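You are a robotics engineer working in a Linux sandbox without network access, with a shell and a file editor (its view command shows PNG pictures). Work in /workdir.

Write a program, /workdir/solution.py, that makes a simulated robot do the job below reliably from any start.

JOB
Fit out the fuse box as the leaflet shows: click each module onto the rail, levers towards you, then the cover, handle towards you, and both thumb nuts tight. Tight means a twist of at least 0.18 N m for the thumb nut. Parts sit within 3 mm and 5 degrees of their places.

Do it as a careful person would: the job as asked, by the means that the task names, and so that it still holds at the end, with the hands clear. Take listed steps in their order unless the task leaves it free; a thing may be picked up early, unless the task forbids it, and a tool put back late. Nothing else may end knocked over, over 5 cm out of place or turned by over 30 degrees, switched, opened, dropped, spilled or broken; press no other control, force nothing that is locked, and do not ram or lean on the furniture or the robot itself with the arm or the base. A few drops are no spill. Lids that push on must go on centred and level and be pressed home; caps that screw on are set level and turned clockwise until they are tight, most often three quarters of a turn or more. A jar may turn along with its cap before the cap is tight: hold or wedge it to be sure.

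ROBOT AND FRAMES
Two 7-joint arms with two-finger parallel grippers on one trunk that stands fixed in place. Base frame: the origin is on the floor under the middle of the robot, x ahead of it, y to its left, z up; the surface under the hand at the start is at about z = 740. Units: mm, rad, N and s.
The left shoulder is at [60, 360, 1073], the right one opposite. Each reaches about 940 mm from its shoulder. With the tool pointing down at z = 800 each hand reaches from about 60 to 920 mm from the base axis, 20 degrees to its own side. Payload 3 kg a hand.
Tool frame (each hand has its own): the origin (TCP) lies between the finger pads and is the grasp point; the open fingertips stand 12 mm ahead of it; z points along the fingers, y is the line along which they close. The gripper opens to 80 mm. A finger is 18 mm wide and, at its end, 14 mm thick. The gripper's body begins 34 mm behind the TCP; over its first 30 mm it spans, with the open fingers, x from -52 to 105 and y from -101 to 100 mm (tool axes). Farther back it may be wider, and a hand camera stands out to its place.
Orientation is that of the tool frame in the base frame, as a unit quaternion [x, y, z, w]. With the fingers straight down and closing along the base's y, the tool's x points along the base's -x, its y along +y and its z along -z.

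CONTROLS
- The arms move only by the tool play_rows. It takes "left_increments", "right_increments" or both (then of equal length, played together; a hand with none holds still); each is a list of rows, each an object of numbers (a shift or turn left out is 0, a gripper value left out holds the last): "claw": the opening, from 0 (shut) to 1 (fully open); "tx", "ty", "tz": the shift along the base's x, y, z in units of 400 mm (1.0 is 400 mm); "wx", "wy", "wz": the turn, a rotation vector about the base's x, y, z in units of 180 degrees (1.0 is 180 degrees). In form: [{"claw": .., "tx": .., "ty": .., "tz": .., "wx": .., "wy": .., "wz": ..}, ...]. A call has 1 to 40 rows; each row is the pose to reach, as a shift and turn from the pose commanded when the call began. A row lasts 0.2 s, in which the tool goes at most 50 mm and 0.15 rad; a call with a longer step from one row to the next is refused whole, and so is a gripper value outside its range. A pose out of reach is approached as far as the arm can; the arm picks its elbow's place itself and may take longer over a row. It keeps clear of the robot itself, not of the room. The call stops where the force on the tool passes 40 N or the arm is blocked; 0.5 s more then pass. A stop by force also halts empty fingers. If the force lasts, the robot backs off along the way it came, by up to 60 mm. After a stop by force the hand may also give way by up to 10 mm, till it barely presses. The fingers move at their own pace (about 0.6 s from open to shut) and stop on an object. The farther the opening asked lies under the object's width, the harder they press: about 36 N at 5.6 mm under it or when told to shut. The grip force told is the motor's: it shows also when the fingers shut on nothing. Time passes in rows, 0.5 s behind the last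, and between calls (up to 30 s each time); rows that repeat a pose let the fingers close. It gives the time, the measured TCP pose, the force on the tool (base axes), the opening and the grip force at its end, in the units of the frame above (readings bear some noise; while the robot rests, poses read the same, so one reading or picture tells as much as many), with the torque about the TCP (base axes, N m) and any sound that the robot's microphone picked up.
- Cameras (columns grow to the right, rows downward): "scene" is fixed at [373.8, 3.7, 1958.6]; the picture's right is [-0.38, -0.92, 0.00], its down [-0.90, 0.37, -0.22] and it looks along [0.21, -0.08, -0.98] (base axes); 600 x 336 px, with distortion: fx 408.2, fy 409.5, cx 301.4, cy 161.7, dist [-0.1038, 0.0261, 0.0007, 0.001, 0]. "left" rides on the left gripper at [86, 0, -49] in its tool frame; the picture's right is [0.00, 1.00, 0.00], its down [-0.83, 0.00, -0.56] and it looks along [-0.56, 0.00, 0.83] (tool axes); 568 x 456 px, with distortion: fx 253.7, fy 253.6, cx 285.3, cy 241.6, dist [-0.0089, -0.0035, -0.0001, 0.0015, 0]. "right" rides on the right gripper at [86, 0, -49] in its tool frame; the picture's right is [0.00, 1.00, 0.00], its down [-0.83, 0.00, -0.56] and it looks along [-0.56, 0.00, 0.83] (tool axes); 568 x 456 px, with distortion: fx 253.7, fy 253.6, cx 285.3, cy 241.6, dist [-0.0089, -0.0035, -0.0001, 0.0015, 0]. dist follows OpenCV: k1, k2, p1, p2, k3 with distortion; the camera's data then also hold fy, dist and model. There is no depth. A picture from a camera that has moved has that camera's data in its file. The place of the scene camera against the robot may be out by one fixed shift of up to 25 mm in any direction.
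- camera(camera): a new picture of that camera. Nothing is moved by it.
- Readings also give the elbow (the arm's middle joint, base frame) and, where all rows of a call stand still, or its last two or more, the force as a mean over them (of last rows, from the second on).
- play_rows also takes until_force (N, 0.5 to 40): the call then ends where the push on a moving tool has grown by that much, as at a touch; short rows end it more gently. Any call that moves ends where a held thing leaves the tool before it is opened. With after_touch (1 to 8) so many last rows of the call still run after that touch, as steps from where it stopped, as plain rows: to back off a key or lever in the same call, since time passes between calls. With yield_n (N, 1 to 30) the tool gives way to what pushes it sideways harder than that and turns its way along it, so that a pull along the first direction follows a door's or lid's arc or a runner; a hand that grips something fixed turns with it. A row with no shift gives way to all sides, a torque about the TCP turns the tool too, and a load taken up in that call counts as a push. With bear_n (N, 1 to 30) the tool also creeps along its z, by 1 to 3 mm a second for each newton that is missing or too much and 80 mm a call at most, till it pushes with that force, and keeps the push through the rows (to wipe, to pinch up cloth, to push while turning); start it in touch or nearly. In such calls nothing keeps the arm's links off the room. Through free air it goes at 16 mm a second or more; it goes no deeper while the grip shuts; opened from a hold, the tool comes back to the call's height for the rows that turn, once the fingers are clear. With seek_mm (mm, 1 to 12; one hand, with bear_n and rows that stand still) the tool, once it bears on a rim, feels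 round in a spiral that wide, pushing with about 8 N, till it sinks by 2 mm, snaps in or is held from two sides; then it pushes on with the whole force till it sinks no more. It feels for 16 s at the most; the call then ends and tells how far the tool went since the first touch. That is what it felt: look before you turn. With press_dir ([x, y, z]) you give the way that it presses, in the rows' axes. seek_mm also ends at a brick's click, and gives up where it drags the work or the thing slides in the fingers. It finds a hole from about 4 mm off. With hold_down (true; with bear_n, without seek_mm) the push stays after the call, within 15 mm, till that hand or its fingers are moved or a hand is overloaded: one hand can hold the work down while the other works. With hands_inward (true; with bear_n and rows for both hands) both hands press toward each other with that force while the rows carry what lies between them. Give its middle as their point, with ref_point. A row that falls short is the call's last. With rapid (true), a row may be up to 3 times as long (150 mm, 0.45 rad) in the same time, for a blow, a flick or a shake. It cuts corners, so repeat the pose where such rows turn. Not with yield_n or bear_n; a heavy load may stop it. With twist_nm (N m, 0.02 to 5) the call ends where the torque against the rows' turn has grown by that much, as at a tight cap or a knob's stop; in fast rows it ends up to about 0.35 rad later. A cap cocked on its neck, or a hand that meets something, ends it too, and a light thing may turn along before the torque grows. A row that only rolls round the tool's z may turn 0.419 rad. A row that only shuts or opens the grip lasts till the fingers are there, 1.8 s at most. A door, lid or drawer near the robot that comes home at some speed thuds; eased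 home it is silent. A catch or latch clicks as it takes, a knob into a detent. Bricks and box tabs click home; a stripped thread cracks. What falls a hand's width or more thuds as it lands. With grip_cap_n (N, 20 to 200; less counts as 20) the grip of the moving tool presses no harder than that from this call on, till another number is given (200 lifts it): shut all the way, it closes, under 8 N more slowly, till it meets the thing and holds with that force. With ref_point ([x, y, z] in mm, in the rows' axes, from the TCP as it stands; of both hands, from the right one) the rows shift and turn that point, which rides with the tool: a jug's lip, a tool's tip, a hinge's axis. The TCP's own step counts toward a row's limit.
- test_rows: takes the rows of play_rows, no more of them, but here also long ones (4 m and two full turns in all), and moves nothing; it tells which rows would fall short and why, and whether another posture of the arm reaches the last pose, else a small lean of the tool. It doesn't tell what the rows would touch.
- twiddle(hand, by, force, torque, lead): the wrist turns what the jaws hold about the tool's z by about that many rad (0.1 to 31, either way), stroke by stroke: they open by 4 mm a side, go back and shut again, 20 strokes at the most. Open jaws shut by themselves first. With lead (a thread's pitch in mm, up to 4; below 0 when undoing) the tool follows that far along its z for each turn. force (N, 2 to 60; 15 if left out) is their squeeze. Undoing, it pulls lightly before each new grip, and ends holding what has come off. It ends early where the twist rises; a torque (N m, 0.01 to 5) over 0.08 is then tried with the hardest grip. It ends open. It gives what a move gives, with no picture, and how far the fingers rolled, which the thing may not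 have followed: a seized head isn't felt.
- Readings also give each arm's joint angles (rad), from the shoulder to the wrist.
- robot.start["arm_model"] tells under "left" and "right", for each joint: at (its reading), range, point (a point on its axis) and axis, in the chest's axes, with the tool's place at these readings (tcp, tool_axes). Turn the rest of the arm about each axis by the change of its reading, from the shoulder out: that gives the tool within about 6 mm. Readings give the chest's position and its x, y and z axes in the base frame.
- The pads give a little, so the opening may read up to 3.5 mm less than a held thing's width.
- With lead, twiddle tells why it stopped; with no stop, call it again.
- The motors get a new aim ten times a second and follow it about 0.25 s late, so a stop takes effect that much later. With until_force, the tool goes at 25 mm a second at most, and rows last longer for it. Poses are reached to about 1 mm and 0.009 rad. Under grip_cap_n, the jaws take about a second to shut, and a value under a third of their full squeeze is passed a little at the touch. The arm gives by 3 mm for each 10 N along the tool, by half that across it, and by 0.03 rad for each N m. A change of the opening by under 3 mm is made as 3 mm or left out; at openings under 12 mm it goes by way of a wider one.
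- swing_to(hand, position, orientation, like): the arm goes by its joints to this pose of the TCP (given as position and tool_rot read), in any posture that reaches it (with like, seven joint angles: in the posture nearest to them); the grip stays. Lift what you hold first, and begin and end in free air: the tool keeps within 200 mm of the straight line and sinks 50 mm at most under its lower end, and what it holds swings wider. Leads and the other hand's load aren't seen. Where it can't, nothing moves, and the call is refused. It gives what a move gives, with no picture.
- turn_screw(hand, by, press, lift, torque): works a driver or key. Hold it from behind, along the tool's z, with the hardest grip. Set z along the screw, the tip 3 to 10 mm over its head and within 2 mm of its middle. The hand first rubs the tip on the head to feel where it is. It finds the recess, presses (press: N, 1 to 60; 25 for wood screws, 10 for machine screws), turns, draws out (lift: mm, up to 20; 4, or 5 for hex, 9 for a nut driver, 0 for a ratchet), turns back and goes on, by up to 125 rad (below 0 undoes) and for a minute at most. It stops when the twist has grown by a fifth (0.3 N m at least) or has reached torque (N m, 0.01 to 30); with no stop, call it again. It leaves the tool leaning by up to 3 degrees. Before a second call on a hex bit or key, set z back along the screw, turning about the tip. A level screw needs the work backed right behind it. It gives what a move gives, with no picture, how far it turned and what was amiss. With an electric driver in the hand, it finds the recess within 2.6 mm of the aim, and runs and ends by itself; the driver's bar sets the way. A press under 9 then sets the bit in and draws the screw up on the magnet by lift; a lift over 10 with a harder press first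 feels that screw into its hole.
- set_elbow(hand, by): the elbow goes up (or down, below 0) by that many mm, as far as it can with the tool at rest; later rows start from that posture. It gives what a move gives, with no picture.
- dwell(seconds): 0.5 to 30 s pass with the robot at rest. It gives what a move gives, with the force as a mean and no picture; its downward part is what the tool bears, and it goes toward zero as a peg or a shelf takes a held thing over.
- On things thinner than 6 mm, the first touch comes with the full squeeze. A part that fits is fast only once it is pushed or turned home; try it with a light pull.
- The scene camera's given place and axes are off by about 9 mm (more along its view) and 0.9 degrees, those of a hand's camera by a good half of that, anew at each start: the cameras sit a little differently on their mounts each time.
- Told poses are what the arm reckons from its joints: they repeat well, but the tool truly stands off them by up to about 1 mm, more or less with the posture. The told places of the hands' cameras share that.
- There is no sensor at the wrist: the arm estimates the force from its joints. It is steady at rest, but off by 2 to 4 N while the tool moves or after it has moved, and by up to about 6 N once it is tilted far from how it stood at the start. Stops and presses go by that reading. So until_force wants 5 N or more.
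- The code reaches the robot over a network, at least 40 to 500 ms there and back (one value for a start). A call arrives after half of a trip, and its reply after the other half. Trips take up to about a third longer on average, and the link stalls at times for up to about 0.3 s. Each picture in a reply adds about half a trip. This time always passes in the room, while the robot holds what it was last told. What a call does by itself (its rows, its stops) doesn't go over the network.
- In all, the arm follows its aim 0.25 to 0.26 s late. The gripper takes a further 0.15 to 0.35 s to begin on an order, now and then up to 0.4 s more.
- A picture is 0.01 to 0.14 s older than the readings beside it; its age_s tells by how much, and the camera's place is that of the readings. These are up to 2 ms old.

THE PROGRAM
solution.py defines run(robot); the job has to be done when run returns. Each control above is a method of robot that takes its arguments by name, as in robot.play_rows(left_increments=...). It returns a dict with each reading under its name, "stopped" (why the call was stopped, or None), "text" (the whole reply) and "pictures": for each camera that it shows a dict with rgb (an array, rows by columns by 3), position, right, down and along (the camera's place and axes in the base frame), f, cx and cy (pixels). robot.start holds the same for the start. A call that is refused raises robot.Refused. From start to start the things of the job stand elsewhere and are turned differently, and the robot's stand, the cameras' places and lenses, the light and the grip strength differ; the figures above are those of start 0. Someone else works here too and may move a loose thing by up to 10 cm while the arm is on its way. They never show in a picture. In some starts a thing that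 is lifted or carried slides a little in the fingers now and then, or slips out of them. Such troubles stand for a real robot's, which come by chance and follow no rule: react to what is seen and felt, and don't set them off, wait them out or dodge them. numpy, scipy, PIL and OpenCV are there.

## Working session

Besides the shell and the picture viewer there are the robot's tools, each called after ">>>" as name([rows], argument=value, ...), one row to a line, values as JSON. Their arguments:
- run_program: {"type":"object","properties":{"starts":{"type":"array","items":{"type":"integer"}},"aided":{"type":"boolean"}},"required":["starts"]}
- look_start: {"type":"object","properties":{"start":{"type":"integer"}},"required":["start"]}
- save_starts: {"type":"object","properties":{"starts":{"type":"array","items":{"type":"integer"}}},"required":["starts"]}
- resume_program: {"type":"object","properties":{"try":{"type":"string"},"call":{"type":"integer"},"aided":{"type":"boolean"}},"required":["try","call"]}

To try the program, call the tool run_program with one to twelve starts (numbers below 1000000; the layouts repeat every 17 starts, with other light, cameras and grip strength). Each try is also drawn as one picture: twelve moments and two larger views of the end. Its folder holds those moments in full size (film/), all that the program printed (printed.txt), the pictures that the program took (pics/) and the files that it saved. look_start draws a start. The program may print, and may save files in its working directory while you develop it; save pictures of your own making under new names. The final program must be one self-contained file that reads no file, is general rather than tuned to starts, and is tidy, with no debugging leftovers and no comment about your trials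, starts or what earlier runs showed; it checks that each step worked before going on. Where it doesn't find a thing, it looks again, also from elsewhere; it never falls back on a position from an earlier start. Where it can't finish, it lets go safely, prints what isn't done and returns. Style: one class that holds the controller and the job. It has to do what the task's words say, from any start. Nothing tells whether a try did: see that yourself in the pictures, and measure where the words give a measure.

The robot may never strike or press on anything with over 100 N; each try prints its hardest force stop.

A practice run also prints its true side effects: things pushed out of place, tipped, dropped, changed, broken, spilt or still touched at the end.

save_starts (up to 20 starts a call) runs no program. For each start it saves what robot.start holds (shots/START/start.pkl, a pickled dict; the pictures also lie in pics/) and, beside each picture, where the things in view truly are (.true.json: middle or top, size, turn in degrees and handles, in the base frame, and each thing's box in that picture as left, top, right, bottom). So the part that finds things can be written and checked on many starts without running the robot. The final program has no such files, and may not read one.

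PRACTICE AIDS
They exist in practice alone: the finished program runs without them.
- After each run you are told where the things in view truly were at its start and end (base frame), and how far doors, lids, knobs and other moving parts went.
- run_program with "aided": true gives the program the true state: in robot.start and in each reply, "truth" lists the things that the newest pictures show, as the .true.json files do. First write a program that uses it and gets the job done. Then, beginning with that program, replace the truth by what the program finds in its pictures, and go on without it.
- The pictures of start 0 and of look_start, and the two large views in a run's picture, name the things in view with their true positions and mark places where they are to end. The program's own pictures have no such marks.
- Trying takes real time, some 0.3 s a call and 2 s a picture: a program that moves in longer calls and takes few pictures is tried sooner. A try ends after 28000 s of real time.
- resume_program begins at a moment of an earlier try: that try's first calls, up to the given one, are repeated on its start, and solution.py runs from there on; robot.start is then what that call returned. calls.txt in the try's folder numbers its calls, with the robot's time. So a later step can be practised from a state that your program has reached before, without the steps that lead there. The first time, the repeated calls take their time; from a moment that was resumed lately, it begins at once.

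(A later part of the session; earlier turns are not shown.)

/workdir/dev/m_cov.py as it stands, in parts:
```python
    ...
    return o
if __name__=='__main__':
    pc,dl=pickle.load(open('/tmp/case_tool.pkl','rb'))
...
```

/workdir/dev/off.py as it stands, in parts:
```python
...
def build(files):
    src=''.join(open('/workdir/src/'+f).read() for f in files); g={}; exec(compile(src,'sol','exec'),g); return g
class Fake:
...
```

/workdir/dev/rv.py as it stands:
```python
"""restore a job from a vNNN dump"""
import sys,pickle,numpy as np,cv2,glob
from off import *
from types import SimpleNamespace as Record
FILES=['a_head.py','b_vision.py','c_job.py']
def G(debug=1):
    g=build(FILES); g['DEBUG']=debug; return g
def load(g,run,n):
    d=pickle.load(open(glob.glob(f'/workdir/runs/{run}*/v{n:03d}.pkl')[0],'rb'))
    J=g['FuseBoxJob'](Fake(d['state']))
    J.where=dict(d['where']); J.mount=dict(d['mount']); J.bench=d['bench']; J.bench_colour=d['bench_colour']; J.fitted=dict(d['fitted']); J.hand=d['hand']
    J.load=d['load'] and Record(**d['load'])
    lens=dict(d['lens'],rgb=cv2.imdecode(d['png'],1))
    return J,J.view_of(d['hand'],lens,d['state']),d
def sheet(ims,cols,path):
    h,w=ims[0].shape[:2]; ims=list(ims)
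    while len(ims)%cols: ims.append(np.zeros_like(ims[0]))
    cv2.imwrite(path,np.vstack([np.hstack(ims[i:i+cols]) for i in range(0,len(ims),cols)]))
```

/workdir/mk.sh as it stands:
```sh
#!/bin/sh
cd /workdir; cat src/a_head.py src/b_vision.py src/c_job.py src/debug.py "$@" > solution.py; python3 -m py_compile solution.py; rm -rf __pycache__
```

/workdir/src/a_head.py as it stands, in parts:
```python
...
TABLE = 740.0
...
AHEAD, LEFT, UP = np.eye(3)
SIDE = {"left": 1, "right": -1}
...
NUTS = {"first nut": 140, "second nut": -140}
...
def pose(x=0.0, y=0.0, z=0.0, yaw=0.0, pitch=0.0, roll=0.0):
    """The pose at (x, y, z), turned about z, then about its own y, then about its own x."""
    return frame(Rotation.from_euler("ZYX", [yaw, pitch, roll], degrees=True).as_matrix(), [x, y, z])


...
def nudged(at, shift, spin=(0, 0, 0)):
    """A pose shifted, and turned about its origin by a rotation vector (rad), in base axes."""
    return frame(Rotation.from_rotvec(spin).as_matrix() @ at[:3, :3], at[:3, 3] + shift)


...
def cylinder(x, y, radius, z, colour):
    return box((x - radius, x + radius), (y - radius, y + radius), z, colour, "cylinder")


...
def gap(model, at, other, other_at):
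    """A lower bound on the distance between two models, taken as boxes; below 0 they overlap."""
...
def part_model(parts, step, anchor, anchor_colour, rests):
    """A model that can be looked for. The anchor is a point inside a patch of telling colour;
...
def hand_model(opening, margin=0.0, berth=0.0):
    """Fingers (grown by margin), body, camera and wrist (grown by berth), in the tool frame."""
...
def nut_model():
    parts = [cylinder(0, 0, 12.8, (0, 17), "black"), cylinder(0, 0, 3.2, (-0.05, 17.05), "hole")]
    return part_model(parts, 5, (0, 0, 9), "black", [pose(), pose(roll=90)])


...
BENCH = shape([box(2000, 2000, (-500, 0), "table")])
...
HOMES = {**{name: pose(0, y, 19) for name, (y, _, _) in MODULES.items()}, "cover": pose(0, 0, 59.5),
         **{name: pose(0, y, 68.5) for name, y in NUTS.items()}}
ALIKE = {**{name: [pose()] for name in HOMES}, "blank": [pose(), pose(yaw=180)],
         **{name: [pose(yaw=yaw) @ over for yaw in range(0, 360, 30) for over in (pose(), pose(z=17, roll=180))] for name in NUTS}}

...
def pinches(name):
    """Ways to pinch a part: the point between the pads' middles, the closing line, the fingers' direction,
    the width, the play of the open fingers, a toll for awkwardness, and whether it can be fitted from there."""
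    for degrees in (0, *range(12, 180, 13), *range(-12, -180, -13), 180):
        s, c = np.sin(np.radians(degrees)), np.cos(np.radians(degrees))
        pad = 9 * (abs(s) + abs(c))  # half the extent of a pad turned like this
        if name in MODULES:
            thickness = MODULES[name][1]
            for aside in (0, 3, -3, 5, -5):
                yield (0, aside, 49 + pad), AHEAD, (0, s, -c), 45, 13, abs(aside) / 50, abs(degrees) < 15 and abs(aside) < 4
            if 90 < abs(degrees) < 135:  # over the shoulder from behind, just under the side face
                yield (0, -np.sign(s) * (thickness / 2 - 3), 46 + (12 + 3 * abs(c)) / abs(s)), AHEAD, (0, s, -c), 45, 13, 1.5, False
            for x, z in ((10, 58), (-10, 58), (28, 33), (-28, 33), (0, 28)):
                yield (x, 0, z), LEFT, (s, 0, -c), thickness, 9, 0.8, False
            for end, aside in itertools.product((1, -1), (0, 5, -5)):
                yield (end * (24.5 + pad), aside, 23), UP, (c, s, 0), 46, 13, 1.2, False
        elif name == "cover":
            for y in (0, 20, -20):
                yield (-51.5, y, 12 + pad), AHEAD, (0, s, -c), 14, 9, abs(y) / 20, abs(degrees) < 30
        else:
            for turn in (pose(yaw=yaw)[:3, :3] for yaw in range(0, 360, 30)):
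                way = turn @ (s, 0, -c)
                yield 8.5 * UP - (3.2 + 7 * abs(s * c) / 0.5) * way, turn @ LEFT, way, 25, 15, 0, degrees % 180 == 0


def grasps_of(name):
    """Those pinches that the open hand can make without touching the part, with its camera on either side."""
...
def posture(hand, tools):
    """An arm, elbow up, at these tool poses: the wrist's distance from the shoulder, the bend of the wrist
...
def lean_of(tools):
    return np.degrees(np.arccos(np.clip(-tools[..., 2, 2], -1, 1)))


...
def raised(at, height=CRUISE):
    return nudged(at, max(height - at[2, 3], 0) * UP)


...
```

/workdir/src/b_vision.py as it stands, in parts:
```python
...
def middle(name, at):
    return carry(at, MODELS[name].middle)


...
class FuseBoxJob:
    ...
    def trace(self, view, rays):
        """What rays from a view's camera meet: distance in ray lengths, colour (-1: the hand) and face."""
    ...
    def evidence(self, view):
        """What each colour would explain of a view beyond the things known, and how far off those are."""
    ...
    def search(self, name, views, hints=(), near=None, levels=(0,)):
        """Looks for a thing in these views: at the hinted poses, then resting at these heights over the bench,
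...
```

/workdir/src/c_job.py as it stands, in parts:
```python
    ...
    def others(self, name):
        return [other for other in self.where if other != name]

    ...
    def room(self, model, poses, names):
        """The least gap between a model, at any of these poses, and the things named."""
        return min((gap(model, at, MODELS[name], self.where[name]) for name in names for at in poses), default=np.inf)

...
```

```bash
cd /workdir; export OMP_NUM_THREADS=1 OPENBLAS_NUM_THREADS=1; python3 - <<'E'
s=open('src/a_head.py').read()
s=s.replace('''    parts = [cylinder(0, 0, 12.8, (0, 17), "black"), cylinder(0, 0, 3.2, (-0.05, 17.05), "hole")]
    return part_model(parts, 5, (0, 0, 9), "black", [pose(), pose(roll=90)])''','''    """Origin under the brass collar, z up."""
    parts = [cylinder(0, 0, 12.6, (3.5, 17), "black"), cylinder(0, 0, 8, (0, 3.5), "wood"),
             cylinder(0, 0, 3.1, (-0.05, 17.05), "hole")]
    return part_model(parts, 5, (0, 0, 10), "black", [pose(), pose(roll=90), pose(roll=180)])''')
s=s.replace('''**{name: [pose(yaw=yaw) @ over for yaw in range(0, 360, 30) for over in (pose(), pose(z=17, roll=180))] for name in NUTS}}''','''**{name: [pose(yaw=yaw) for yaw in range(0, 360, 30)] for name in NUTS}}''')
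s=s.replace("25, 15, 0, degrees % 180 == 0","25, 15, 0, degrees == 0")
open('src/a_head.py','w').write(s)
E
cd dev; cat > t14.py <<'E'
from rv import *
g=G(2)
for rng in (range(180,194),range(194,208)):
    L=[load(g,'013_start51',n) for n in rng]
    J=load(g,'013_start51',rng[-1]+1)[0]; views=[v for _,v,_ in L]
    J.load=None
    print(list(J.where))
    print(J.search('second nut',views,[g['pose'](451,-79,740)]))
    ev=[J.evidence(v) for v in views]
ims=[]
from t12crop import crop
for v in views:
    c=crop(J,v,np.array([451,-79,748.]))
    if c: ims.append(c[0])
sheet(ims,5,'/tmp/a.png')
E
cat > t12crop.py <<'E'
import numpy as np,cv2
from rv import G
g=G(0)
def crop(J,v,p,r=22,size=200):
    eye=J.eye(v); s=g['carry'](np.linalg.inv(eye),p); u=g['project'](v.lens,s[None])[0]
    k=r*v.lens['f']/s[2]
    if s[2]<20 or not(0<u[0]<568 and 0<u[1]<456): return None
    z=size/(2*k); M=np.array([[z,0,size/2-z*u[0]],[0,z,size/2-z*u[1]]])
    im=cv2.warpAffine(np.asarray(v.lens['rgb'])[:,:,::-1].copy(),M,(size,size),flags=cv2.INTER_CUBIC)
    return im,s[2]
E
python3 t14.py
```

```text
['black', 'purple', 'blue', 'orange', 'yellow', 'green', 'blank', 'grey', 'red', 'cover', 'first nut', 'case', 'leaflet', 'holder']
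      cand second nut 0.97 -0.21 [450.7  -79.   739.92] [-0. -0.  1.] 2
      cand second nut 0.96 -0.21 [450.71 -79.01 739.92] [0. 0. 1.] 178
      cand second nut 0.97 -0.22 [450.7  -79.02 739.92] [-0. -0.  1.] -7
      cand second nut 0.97 -0.22 [450.7  -79.01 739.92] [-0.  0.  1.] 93
      cand second nut 0.96 -0.22 [450.7  -79.01 739.92] [ 0. -0.  1.] -83
      cand second nut 0.58 -0.17 [449.7  -79.17 757.15] [ 0. -0. -1.] 112
      cand second nut 0.58 -0.17 [449.68 -79.16 757.14] [-0.  0. -1.] -68
      cand second nut 0.57 -0.17 [449.67 -79.17 757.14] [ 0.  0. -1.] -151
      cand second nut 0.58 -0.18 [449.69 -79.18 757.15] [-0. -0. -1.] 30
False
['black', 'purple', 'blue', 'orange', 'yellow', 'green', 'blank', 'grey', 'red', 'cover', 'first nut', 'case', 'leaflet', 'holder']
      cand second nut 0.97 -0.16 [450.5  -79.33 739.96] [-0. -0.  1.] -1
      cand second nut 0.97 -0.17 [450.5  -79.32 739.96] [0. 0. 1.] -166
      cand second nut 0.97 -0.17 [450.51 -79.33 739.96] [-0. -0.  1.] 7
      cand second nut 0.97 -0.17 [450.49 -79.33 739.96] [ 0. -0.  1.] -76
      cand second nut 0.97 -0.18 [450.5  -79.33 739.96] [0. 0. 1.] 108
      cand second nut 0.45 -0.15 [440.02 -75.39 746.5 ] [-0.  1.  0.] 69
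      cand second nut 0.39 -0.1 [448.2  -68.63 752.56] [ 0.  1. -0.] 14
      cand second nut 0.43 -0.12 [460.31 -85.75 752.55] [ 0.  1. -0.] -126
      cand second nut 0.39 -0.07 [461.09 -76.5  752.58] [ 0.  1. -0.] -74
False
```

```bash
cd /workdir/dev; cat t5.py; cat t8.py; ls /tmp/est*.pkl | wc -l
```

```text
from off import *
g=build(['a_head.py','b_vision.py']); globals().update({k:v for k,v in g.items() if not k.startswith('__')})
import os; g['DEBUG']=int(os.environ.get('D',0))
for k in map(int,sys.argv[1:]):
    t0=time.time(); P=pics(k); J=FuseBoxJob(Fake({})); V=[J.view_of(handof(d),d,d['state']) for d in P]
    G,_,_=pickle.load(open(f'/tmp/gt{k}.pkl','rb'))
    J.learn_bench(V); ok=J.calibrate(V); m0=dict(J.mount); t1=time.time()
    if g['DEBUG']: print(J.bench,J.bench_colour)
    J.search('leaflet',V); J.search('holder',V)
    miss=[n for n in ['cover','purple','blue','orange','yellow','green'] if not J.search(n,V)]
    J.search('holder',V); miss1=miss; miss=[n for n in miss+['black','red','grey','blank',*NUTS] if not J.search(n,V)]
    t2=time.time(); J.refine_mounts(V)
    err={}
    for n,a in J.where.items():
        if n in NUTS: e=min(norm(a[:3,3]-G[q][:3,3]) for q in NUTS); r=slant(a[:3,2])
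        else:
            e=norm(middle(n,a)-middle(n,G[n])); r=np.degrees(norm(offset(a,G[n])[3:]))
            if n=='blank': r=min(r,np.degrees(norm(offset(a@pose(yaw=180),G[n])[3:])))
        if e>(1.5 if n!='leaflet' else 10) or r>2: err[n]=(round(float(e),1),round(float(r)))
    print(k,ok,'missing',miss1,miss,'err',err,'mount chg',[offset(J.mount[h],m0[h])[:3] for h in SIDE],'t',round(t1-t0),round(t2-t1),round(time.time()-t2),flush=True)
    pickle.dump((J.where,J.mount,J.bench,J.bench_colour),open(f'/tmp/est{k}.pkl','wb'))
cv2.imwrite('/tmp/a.png',np.vstack([np.hstack([draw(g,J,V[i],scale=1.7) for i in r]) for r in ((0,2),(5,6))]))
# offline planning through the whole job
from off import *
g=build(['a_head.py','b_vision.py','c_job.py','debug.py']); globals().update({k:v for k,v in g.items() if not k.startswith('__')})
import os; g['DEBUG']=int(os.environ.get('D',0)); GR={}
for k in map(int,sys.argv[1:]):
    J=FuseBoxJob(Fake({})); J.where,J.mount,J.bench,J.bench_colour=pickle.load(open(f'/tmp/est{k}.pkl','rb')); J.grasps=GR
    J.within_reach=lambda *a:True
    def use(h): J.hand=h
    J.use=use; out=[]; t0=time.time()
    for name in HOMES:
        s=''
        for i in range(5):
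            if name not in J.where: s+='MISSING'; break
            leg=J.route(name,True)
            if leg is None:
                d=next(J.drags(name),None)
                if d is None: s+='NOWAY'; break
                s+=f"DRAG{d[0][0]}({lean_of(d[1]):.0f}/{posture(d[0],d[1])[0]:.0f},{d[2][:2].round()})"; J.where[name]=nudged(J.where[name],d[2]); continue
            a,b=J.where[name]@leg.grasp.grip,leg.place@leg.grasp.grip
            s+=f"{J.hand[0]}{leg.grasp.width}({lean_of(a):.0f}/{posture(J.hand,a)[0]:.0f},{lean_of(b):.0f}/{posture(J.hand,b)[0]:.0f})"
            J.where[name]=leg.place
            if leg.turn is not None: J.fitted[name]=HOMES[name]@leg.turn; break
        out.append(name[:3]+':'+s)
    print(k,round(time.time()-t0),' '.join(out),flush=True)
print({n:len(v) for n,v in GR.items()})
17
```

```bash
cd /workdir/dev; export OMP_NUM_THREADS=1 OPENBLAS_NUM_THREADS=1; cat > top.py <<'E'
from off import *
from scipy.spatial import ConvexHull
COL=dict(table=(90,140,90),white=(235,235,235),black=(40,40,40),wood=(90,150,190),steel=(150,150,150),grey=(130,130,130),red=(0,0,220),purple=(160,40,140),blue=(220,80,0),orange=(0,130,255),yellow=(0,220,230),green=(0,160,0),hole=(0,0,0),sheen=(60,60,60))
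S=0.42
def px(p): return np.c_[(750-np.asarray(p)[:,1])*S,(1150-np.asarray(p)[:,0])*S].round().astype(np.int32)
def top(g,where,bench,title='',extra=()):
    im=np.full((int(900*S),int(1500*S),3),70,np.uint8); cv2.fillPoly(im,[px(bench)],COL['table'])
    items=[]
    for m,at in [(g['MODELS'][n],at) for n,at in where.items()]:
        for c,cs in zip(m.colour,g['carry'](at,m.corners).reshape(-1,8,3)): items.append((cs[:,2].max(),COL[g['COLOURS'][c]],cs))
    for _,c,cs in sorted(items,key=lambda t:t[0]):
        h=cv2.convexHull(px(cs)); cv2.fillPoly(im,[h],c)
    for m,at in extra:
        for cs in g['carry'](at,m.corners).reshape(-1,8,3): cv2.polylines(im,[cv2.convexHull(px(cs))],True,(255,0,255),1)
    cv2.putText(im,title,(5,20),0,0.6,(0,255,255),2)
    return im
if __name__=='__main__':
    from rv import *
    g=G(0); ims=[]
    for k in map(int,sys.argv[1:]):
        w,_,b,_=pickle.load(open(f'/tmp/est{k}.pkl','rb')); ims.append(top(g,w,b,f'layout {k%17}'))
    sheet(ims,3,'/tmp/a.png')
E
python3 top.py 18 19 29 22 32 17
```

```text
(no output)
```

View /tmp/a.png

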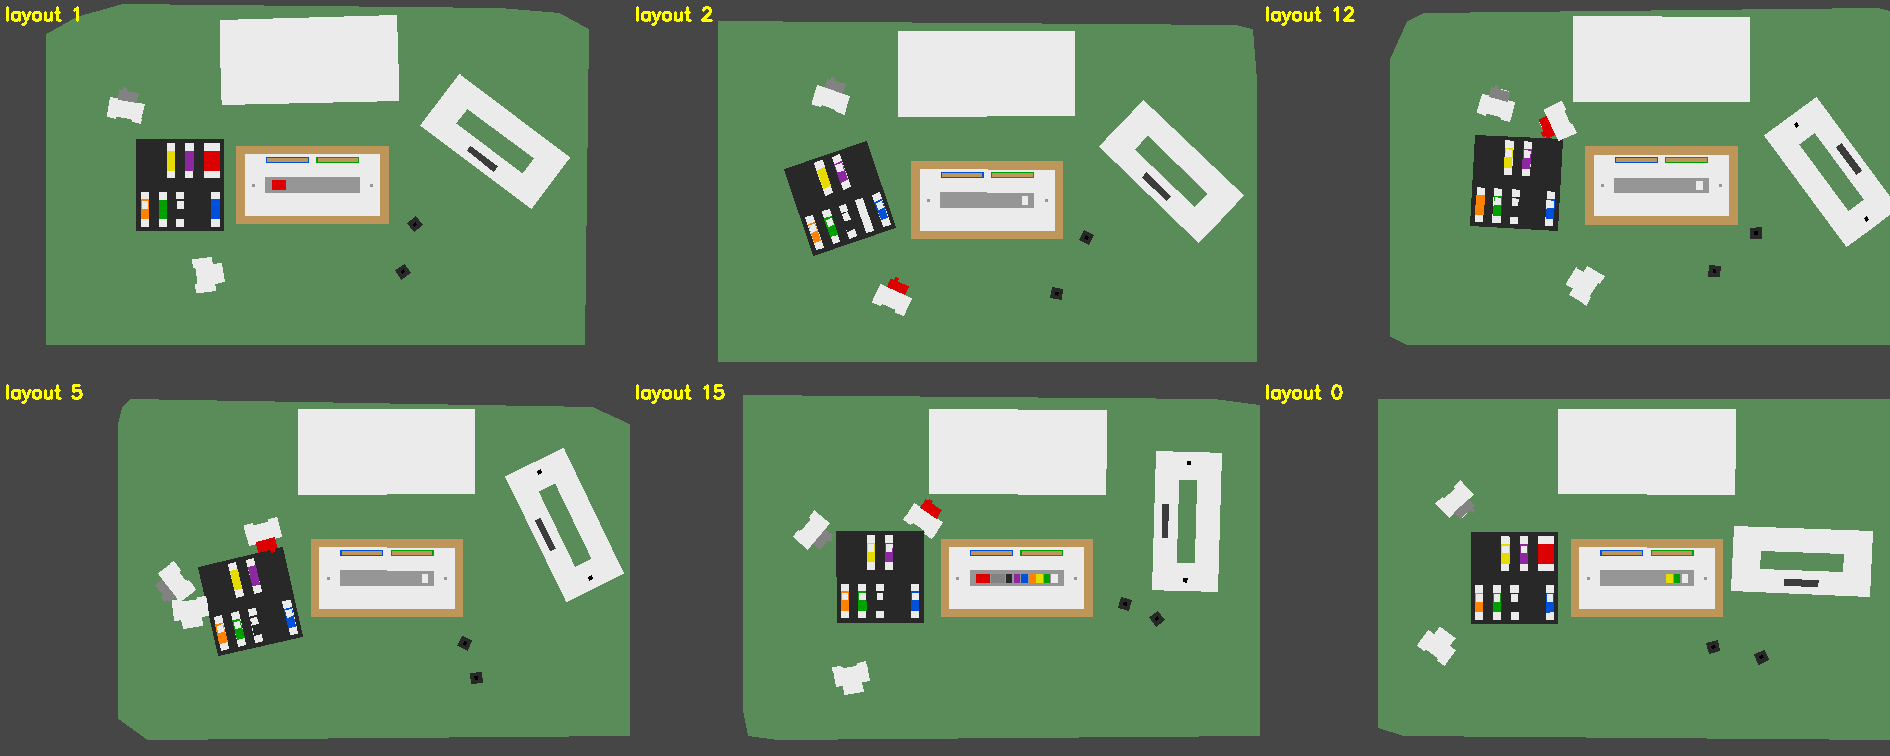

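```bash
cd /workdir/dev; export OMP_NUM_THREADS=1 OPENBLAS_NUM_THREADS=1; cat > t15.py <<'E'
from off import *
g=build(['a_head.py','b_vision.py','c_job.py','debug.py']); globals().update({k:v for k,v in g.items() if not k.startswith('__')})
GR={}
for a in sys.argv[1:]:
    k,name=a.split(':')
    J=FuseBoxJob(Fake({})); J.where,J.mount,J.bench,J.bench_colour=pickle.load(open(f'/tmp/est{k}.pkl','rb'))
    for n in HOMES:
        if n==name: break
        J.where[n]=J.where['case']@HOMES[n]
    if name not in GR: GR[name]=grasps_of(name)
    at=J.where[name]; print('==',a,middle(name,at),'nose',at[:3,2],len(GR[name]))
    rows=[]
    for hand in SIDE:
        for gr in GR[name]:
            t=at@gr.grip; st,b,r=posture(hand,t)
            if lean_of(t)<70 and st<745:
                op=hand_model(gr.opening,berth=3); gb=gap(op,t,BENCH,pose(z=TABLE))
                if gb<-3: continue
                back=t@pose(z=-45); ap=[t,t@pose(z=-20),back,nudged(back,40*UP),raised(back)]
                rr={n:J.room(op,ap,[n]) for n in J.others(name)}; w=min(rr,key=rr.get)
                rows.append((-min(rr[w],gb,5)+max(0,st-715)/2,hand,gr.width,gr.toll,gr.grip[:3,3].round(),'lean',round(float(lean_of(t))),'post',np.round([st,b,r]),'bench',round(gb,1),w,round(rr[w],1)))
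    for r in sorted(rows,key=lambda r:r[0])[:7]: print('  ',*r[1:])
E
python3 t15.py 18:grey 19:grey 29:grey 29:red 22:blank 32:red
```

```text
== 18:grey [902.42 449.2  757.55] nose [ 0.98 -0.19  0.  ] 385
   left 46 1.2 [38. -8. 23.] lean 26 post [728.  67. -43.] bench 10.4 holder 11.6
   left 46 1.2 [38. -3. 23.] lean 26 post [729.  66. -43.] bench 5.4 holder 9.3
   left 46 1.2 [38. -8. 23.] lean 26 post [728.  67. 137.] bench 4.3 holder 10.8
   left 46 1.2 [39. -7. 23.] lean 39 post [728.  68. -35.] bench 9.8 holder 3.9
   left 46 1.2 [36. -8. 23.] lean 13 post [733.  67. -52.] bench 11.7 holder 15.3
   left 46 1.2 [36. -8. 23.] lean 13 post [733.  67. 128.] bench 11.7 holder 15.3
   left 46 1.2 [36. -3. 23.] lean 13 post [734.  67. -52.] bench 6.7 holder 11.2
== 19:grey [926.65 268.28 757.44] nose [ 0.95 -0.3  -0.  ] 385
== 29:grey [908.19 186.13 757.44] nose [ 0.97 -0.26  0.  ] 385
== 29:red [857.    49.08 760.14] nose [-0.42  0.91  0.  ] 385
   right 46 1.2 [-38.  -8.  23.] lean 21 post [ 715.   39. -133.] bench 16.4 holder -7.4
   left 46 1.2 [-39.  -7.  23.] lean 34 post [705.  41. -54.] bench 15.6 holder -8.2
   right 46 1.2 [-39.  -7.  23.] lean 34 post [ 692.   14. -131.] bench 15.6 holder -8.2
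   left 45 0.1 [ 0. -7. 64.] lean 52 post [695.  41. 122.] bench 9.0 holder -8.3
   left 45 0.1 [ 0. -7. 64.] lean 39 post [702.  42. 142.] bench 8.9 holder -8.5
   left 45 0.1 [ 0. -8. 62.] lean 26 post [716.  51. 161.] bench 9.6 holder -7.9
   left 46 1.2 [-38.  -8.  23.] lean 21 post [719.  54. -73.] bench 16.4 holder -7.4
== 22:blank [592.16 296.79 751.86] nose [-0.99 -0.14  0.01] 424
   left 45 0.1 [ 0.  8. 58.] lean 5 post [437.  18.  45.] bench 4.2 holder 5.4
   left 45 0.1 [ 0.  8. 60.] lean 14 post [420.  -3. -44.] bench 2.5 holder 4.1
   left 45 0.1 [ 0.  8. 60.] lean 14 post [420.  -3. 136.] bench 2.5 holder 4.1
   left 45 0.06 [ 0.  6. 58.] lean 5 post [438.  17.  45.] bench 2.2 holder 3.7
   left 45 1.5 [ 0.  8. 58.] lean 14 post [479.  37.  47.] bench 3.0 grey 2.2
   left 45 0.1 [ 0.  8. 59.] lean 14 post [478.  37.  47.] bench 2.5 grey 1.5
   left 45 0.1 [ 0.  8. 62.] lean 26 post [ 378.  -24. -124.] bench 1.3 holder 2.9
== 32:red [822.98  45.55 757.61] nose [ 0.83 -0.55  0.  ] 385
   left 45 1.5 [  0. -17.  58.] lean 13 post [723.  56.  32.] bench 21.3 case 0.9
   right 46 1.2 [36. -8. 23.] lean 13 post [ 709.   48. -170.] bench 11.7 case -4.5
   left 46 1.2 [36. -8. 23.] lean 13 post [719.  66. -45.] bench 11.7 case -4.5
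   right 46 1.2 [36. -3. 23.] lean 13 post [ 710.   48. -170.] bench 6.7 case -9.5
   left 46 1.2 [36. -3. 23.] lean 13 post [720.  67. -46.] bench 6.7 case -9.5
   right 46 1.2 [36.  2. 23.] lean 13 post [ 711.   48. -170.] bench 1.7 case -14.5
   left 45 1.5 [  0. -17.  58.] lean 13 post [ 723.   56. -148.] bench 21.3 leaflet -11.8
```

```bash
cd /workdir/dev; export OMP_NUM_THREADS=1 OPENBLAS_NUM_THREADS=1; cat > t16.py <<'E'
from rv import *
from scipy.spatial.transform import Rotation
g=G(0); R=[]
for p in sorted(glob.glob(f'/workdir/runs/{sys.argv[1]}*/v*.pkl')):
    d=pickle.load(open(p,'rb')); h=d['hand']; s=d['state']
    t=g['frame'](Rotation.from_quat(s[h+'_tool_rot']).as_matrix(),s[h+'_position'])
    q=np.degrees(s[h+'_joint angles']); st,b,r=g['posture'](h,t)
    R.append((h=='left',int(p.split('start')[1].split('/')[0]),int(p[-7:-4]),*t[:3,3],st,b,r,*q))
R=np.array(R,float)
for L in (1,0):
    A=R[R[:,0]==L]
    for sg in (1,-1):
        e=(sg*A[:,15]+45-A[:,8]+180)%360-180
        if np.std(e)<40:
            print('left' if L else 'right','sign',sg,'err pct',np.percentile(e,[0,2,10,50,90,98,100]))
            for i in np.argsort(-abs(e))[:6]: print(A[i,1:].round(),round(e[i]))
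E
python3 t16.py 013; grep -h "test_rows" /workdir/runs/013*/printed.txt | cut -c1-230; python3 - <<'E'
import pickle
d=pickle.load(open('/workdir/shots/0/start.pkl','rb'))
import numpy as np
for h in ('left','right'):
    m=d['arm_model'][h]; js=m['joints'] if 'joints' in m else m
    print(h,[np.round(np.degrees(j['range'])).tolist() for j in js])
E
```

```text
left sign 1 err pct [-41.26 -31.21 -20.85   2.2   21.66  32.77  96.47]
[ 61.  63. 421. 139. 801. 325.  10. -77. -21.  23.  39. 153. -38.   4. -26.] 96
[  61.   76.  392.    0.  844.  512.   69. -111.  -28.   73.   75.  115.  -41.   78. -108.] 48
[  51.  187.  480.  399. 1000.  398.   60.   41.  -91.  -58.   75.  136.   50.   84.  -46.] -41
[ 61.  62. 422. 138. 920. 312.  25. -24. -82.  24. 104. 156. -30.  26. -30.] 39
[ 51. 194. 469. 417. 995. 387.  59.  38. -89. -53.  74. 139.  47.  79. -45.] -39
[ 51. 215. 466. 395. 998. 386.  61.  40. -86. -53.  73. 139.  46.  80. -43.] -38
right sign 1 err pct [-44.51 -31.32 -14.77   0.96  21.95  35.39  50.09]
[  51.  175.  486. -443.  799.  353.   15.  -80.  -90.   51.   69.  142.  -77.   48.  -75.] 50
[ 51. 179. 449. -79. 795. 396.  18. -10. -32.  46.  61. 135. -69.  42.  -8.] 46
[  51.  153.  511. -328.  800.  371.   17.   60. -108.  -39.  120.  140.   64.   37.  -30.] -45
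[ 51. 115. 369.   0. 803. 392.  20.   5. -63. -42. 120. 136.  64.  40. -84.] -44
[ 51. 113. 369.   2. 809. 393.  21.   4. -62. -43. 118. 136.  65.  42. -84.] -43
[  51.  174.  487. -442.  920.  351.   35.  -75. -106.   48.   94.  144.  -60.   59.  -79.] 42
    test_rows: ['right hand would fall short: row 7, 8, 9 (row 7: joint 2, 7 at its end (1 is at the shoulder); short by 13.0 mm and 0.785 rad; another posture of the arm reaches the last pose)']
    test_rows: ['left hand would fall short: row 7, 8, 9 (row 7: joint 7 at its end (1 is at the shoulder); short by 11.0 mm and 0.681 rad; another posture of the arm reaches the last pose)']
    test_rows: ["left hand would fall short: row 10, 11, 12 (row 10: the arm would meet the robot's body; short by 14.0 mm and 1.326 rad; another posture of the arm reaches the last pose)"]
    test_rows: ["left hand would fall short: row 7, 8, 9, 10, 11, 12, 13 (row 7: the arm would meet the robot's body; short by 6.0 mm and 0.855 rad; another posture of the arm reaches the last pose)"]
    test_rows: ["left hand would fall short: row 7, 8, 9, 10, 11, 12, 13 (row 7: the arm would meet the robot's body; short by 30.0 mm and 1.745 rad; another posture of the arm reaches the last pose)"]
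    test_rows: ['right hand would fall short: row 7, 8, 9 (row 7: joint 2, 7 at its end (1 is at the shoulder); short by 1.0 mm and 0.576 rad; another posture of the arm reaches the last pose)']
    test_rows: ['right hand would fall short: row 7, 8, 9, 10 (row 7: joint 7 at its end (1 is at the shoulder); short by 11.0 mm and 1.326 rad; another posture of the arm reaches the last pose)']
    test_rows: ['right hand would fall short: row 7, 8, 9 (row 7: joint 2, 7 at its end (1 is at the shoulder); short by 17.0 mm and 1.571 rad; another posture of the arm reaches the last pose)']
    test_rows: ['left hand would fall short: row 9, 10, 11 (row 9: joint 2, 7 at its end (1 is at the shoulder); short by 3.0 mm and 0.96 rad; another posture of the arm reaches the last pose)']
    test_rows: ['right hand would fall short: row 7, 8, 9, 10 (row 7: joint 2, 7 at its end (1 is at the shoulder); short by 6.0 mm and 1.134 rad; another posture of the arm reaches the last pose)']
    test_rows: ['right hand would fall short: row 7, 8, 9 (row 7: joint 7 at its end (1 is at the shoulder); short by 7.0 mm and 1.117 rad; another posture of the arm reaches the last pose)']
    test_rows: ['left hand would fall short: row 8, 9, 10, 11, 12 (row 8: joint 7 at its end (1 is at the shoulder); short by 13.0 mm and 1.222 rad; another posture of the arm reaches the last pose)']
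    test_rows: ["left hand would fall short: row 8, 9, 10, 11, 12, 13, 14 (row 8: the arm would meet the robot's body; short by 24.0 mm and 1.763 rad; another posture of the arm reaches the last pose)"]
    test_rows: ['left hand would fall short: row 7, 8, 9, 10, 11, 12 (row 7: joint 2, 7 at its end (1 is at the shoulder); short by 45.0 mm and 2.304 rad; another posture of the arm reaches the last pose)']
    test_rows: ['left hand would fall short: row 7, 8, 9, 10, 11, 12, 13, 14, 15 (row 7: joint 2, 7 at its end (1 is at the shoulder); short by 16.0 mm and 1.501 rad; another posture of the arm reaches the last pose)']
    test_rows: ["left hand would fall short: row 8, 9, 10, 11, 12, 13, 14 (row 8: the arm would meet the robot's body; short by 24.0 mm and 1.745 rad; another posture of the arm reaches the last pose)"]
    test_rows: ['left hand would fall short: row 7, 8, 9, 10, 11, 12 (row 7: joint 2, 7 at its end (1 is at the shoulder); short by 46.0 mm and 2.286 rad; another posture of the arm reaches the last pose)']
    test_rows: ['left hand would fall short: row 7, 8, 9, 10, 11, 12, 13, 14, 15 (row 7: joint 2, 7 at its end (1 is at the shoulder); short by 16.0 mm and 1.501 rad; another posture of the arm reaches the last pose)']
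    test_rows: ['left hand would fall short: row 8, 9, 10 (row 8: joint 7 at its end (1 is at the shoulder); short by 13.0 mm and 0.768 rad; another posture of the arm reaches the last pose)']Traceback (most recent call last):
  File "<stdin>", line 6, in <module>
TypeError: string indices must be integers, not 'str'
```

```bash
cd /workdir/dev; export OMP_NUM_THREADS=1 OPENBLAS_NUM_THREADS=1; cat > t17.py <<'E'
from rv import *
g=G(0); acc=0; W=0
u,v_=np.meshgrid(np.linspace(210,-210,1260),np.linspace(306,0,918))
P=np.stack([0*u,u,v_],-1).reshape(-1,3)
for p in sorted(glob.glob('/workdir/runs/013_start61/v*.pkl'))[15:]:
    n=int(p[-7:-4]); J,v,d=load(g,'013_start61',n)
    if 'leaflet' not in J.where: continue
    s=g['carry'](np.linalg.inv(J.eye(v))@J.where['leaflet'],P); uv=g['project'](v.lens,s)
    ok=(s[:,2]>30)&(uv>2).all(1)&(uv<[565,453]).all(1)&(np.abs(s[:,:2]/s[:,2:]).max(1)<1.2)
    if ok.mean()<.25: continue
    r=J.trace(v,s[ok][::1]/1.0) if False else None
    im=cv2.remap(np.asarray(v.lens['rgb'])[:,:,::-1].copy(),uv.reshape(918,1260,2).astype(np.float32),None,cv2.INTER_CUBIC).astype(float)
    w=(ok/np.linalg.norm(s,axis=1)**14*1e33).reshape(918,1260,1)*(cv2.blur(im.mean(2),(41,41))[...,None]>90)
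    acc=acc+im*w; W=W+w
cv2.imwrite('/tmp/a.png',np.clip(acc/(W+1e-12)*1.2,0,255).astype(np.uint8))
E
python3 t17.py; ls /workdir/start0/pics /workdir/pics | head
```

```text
/workdir/pics:

/workdir/start0/pics:
000_left.json
000_left.png
000_right.json
000_right.png
000_scene.json
000_scene.png
```

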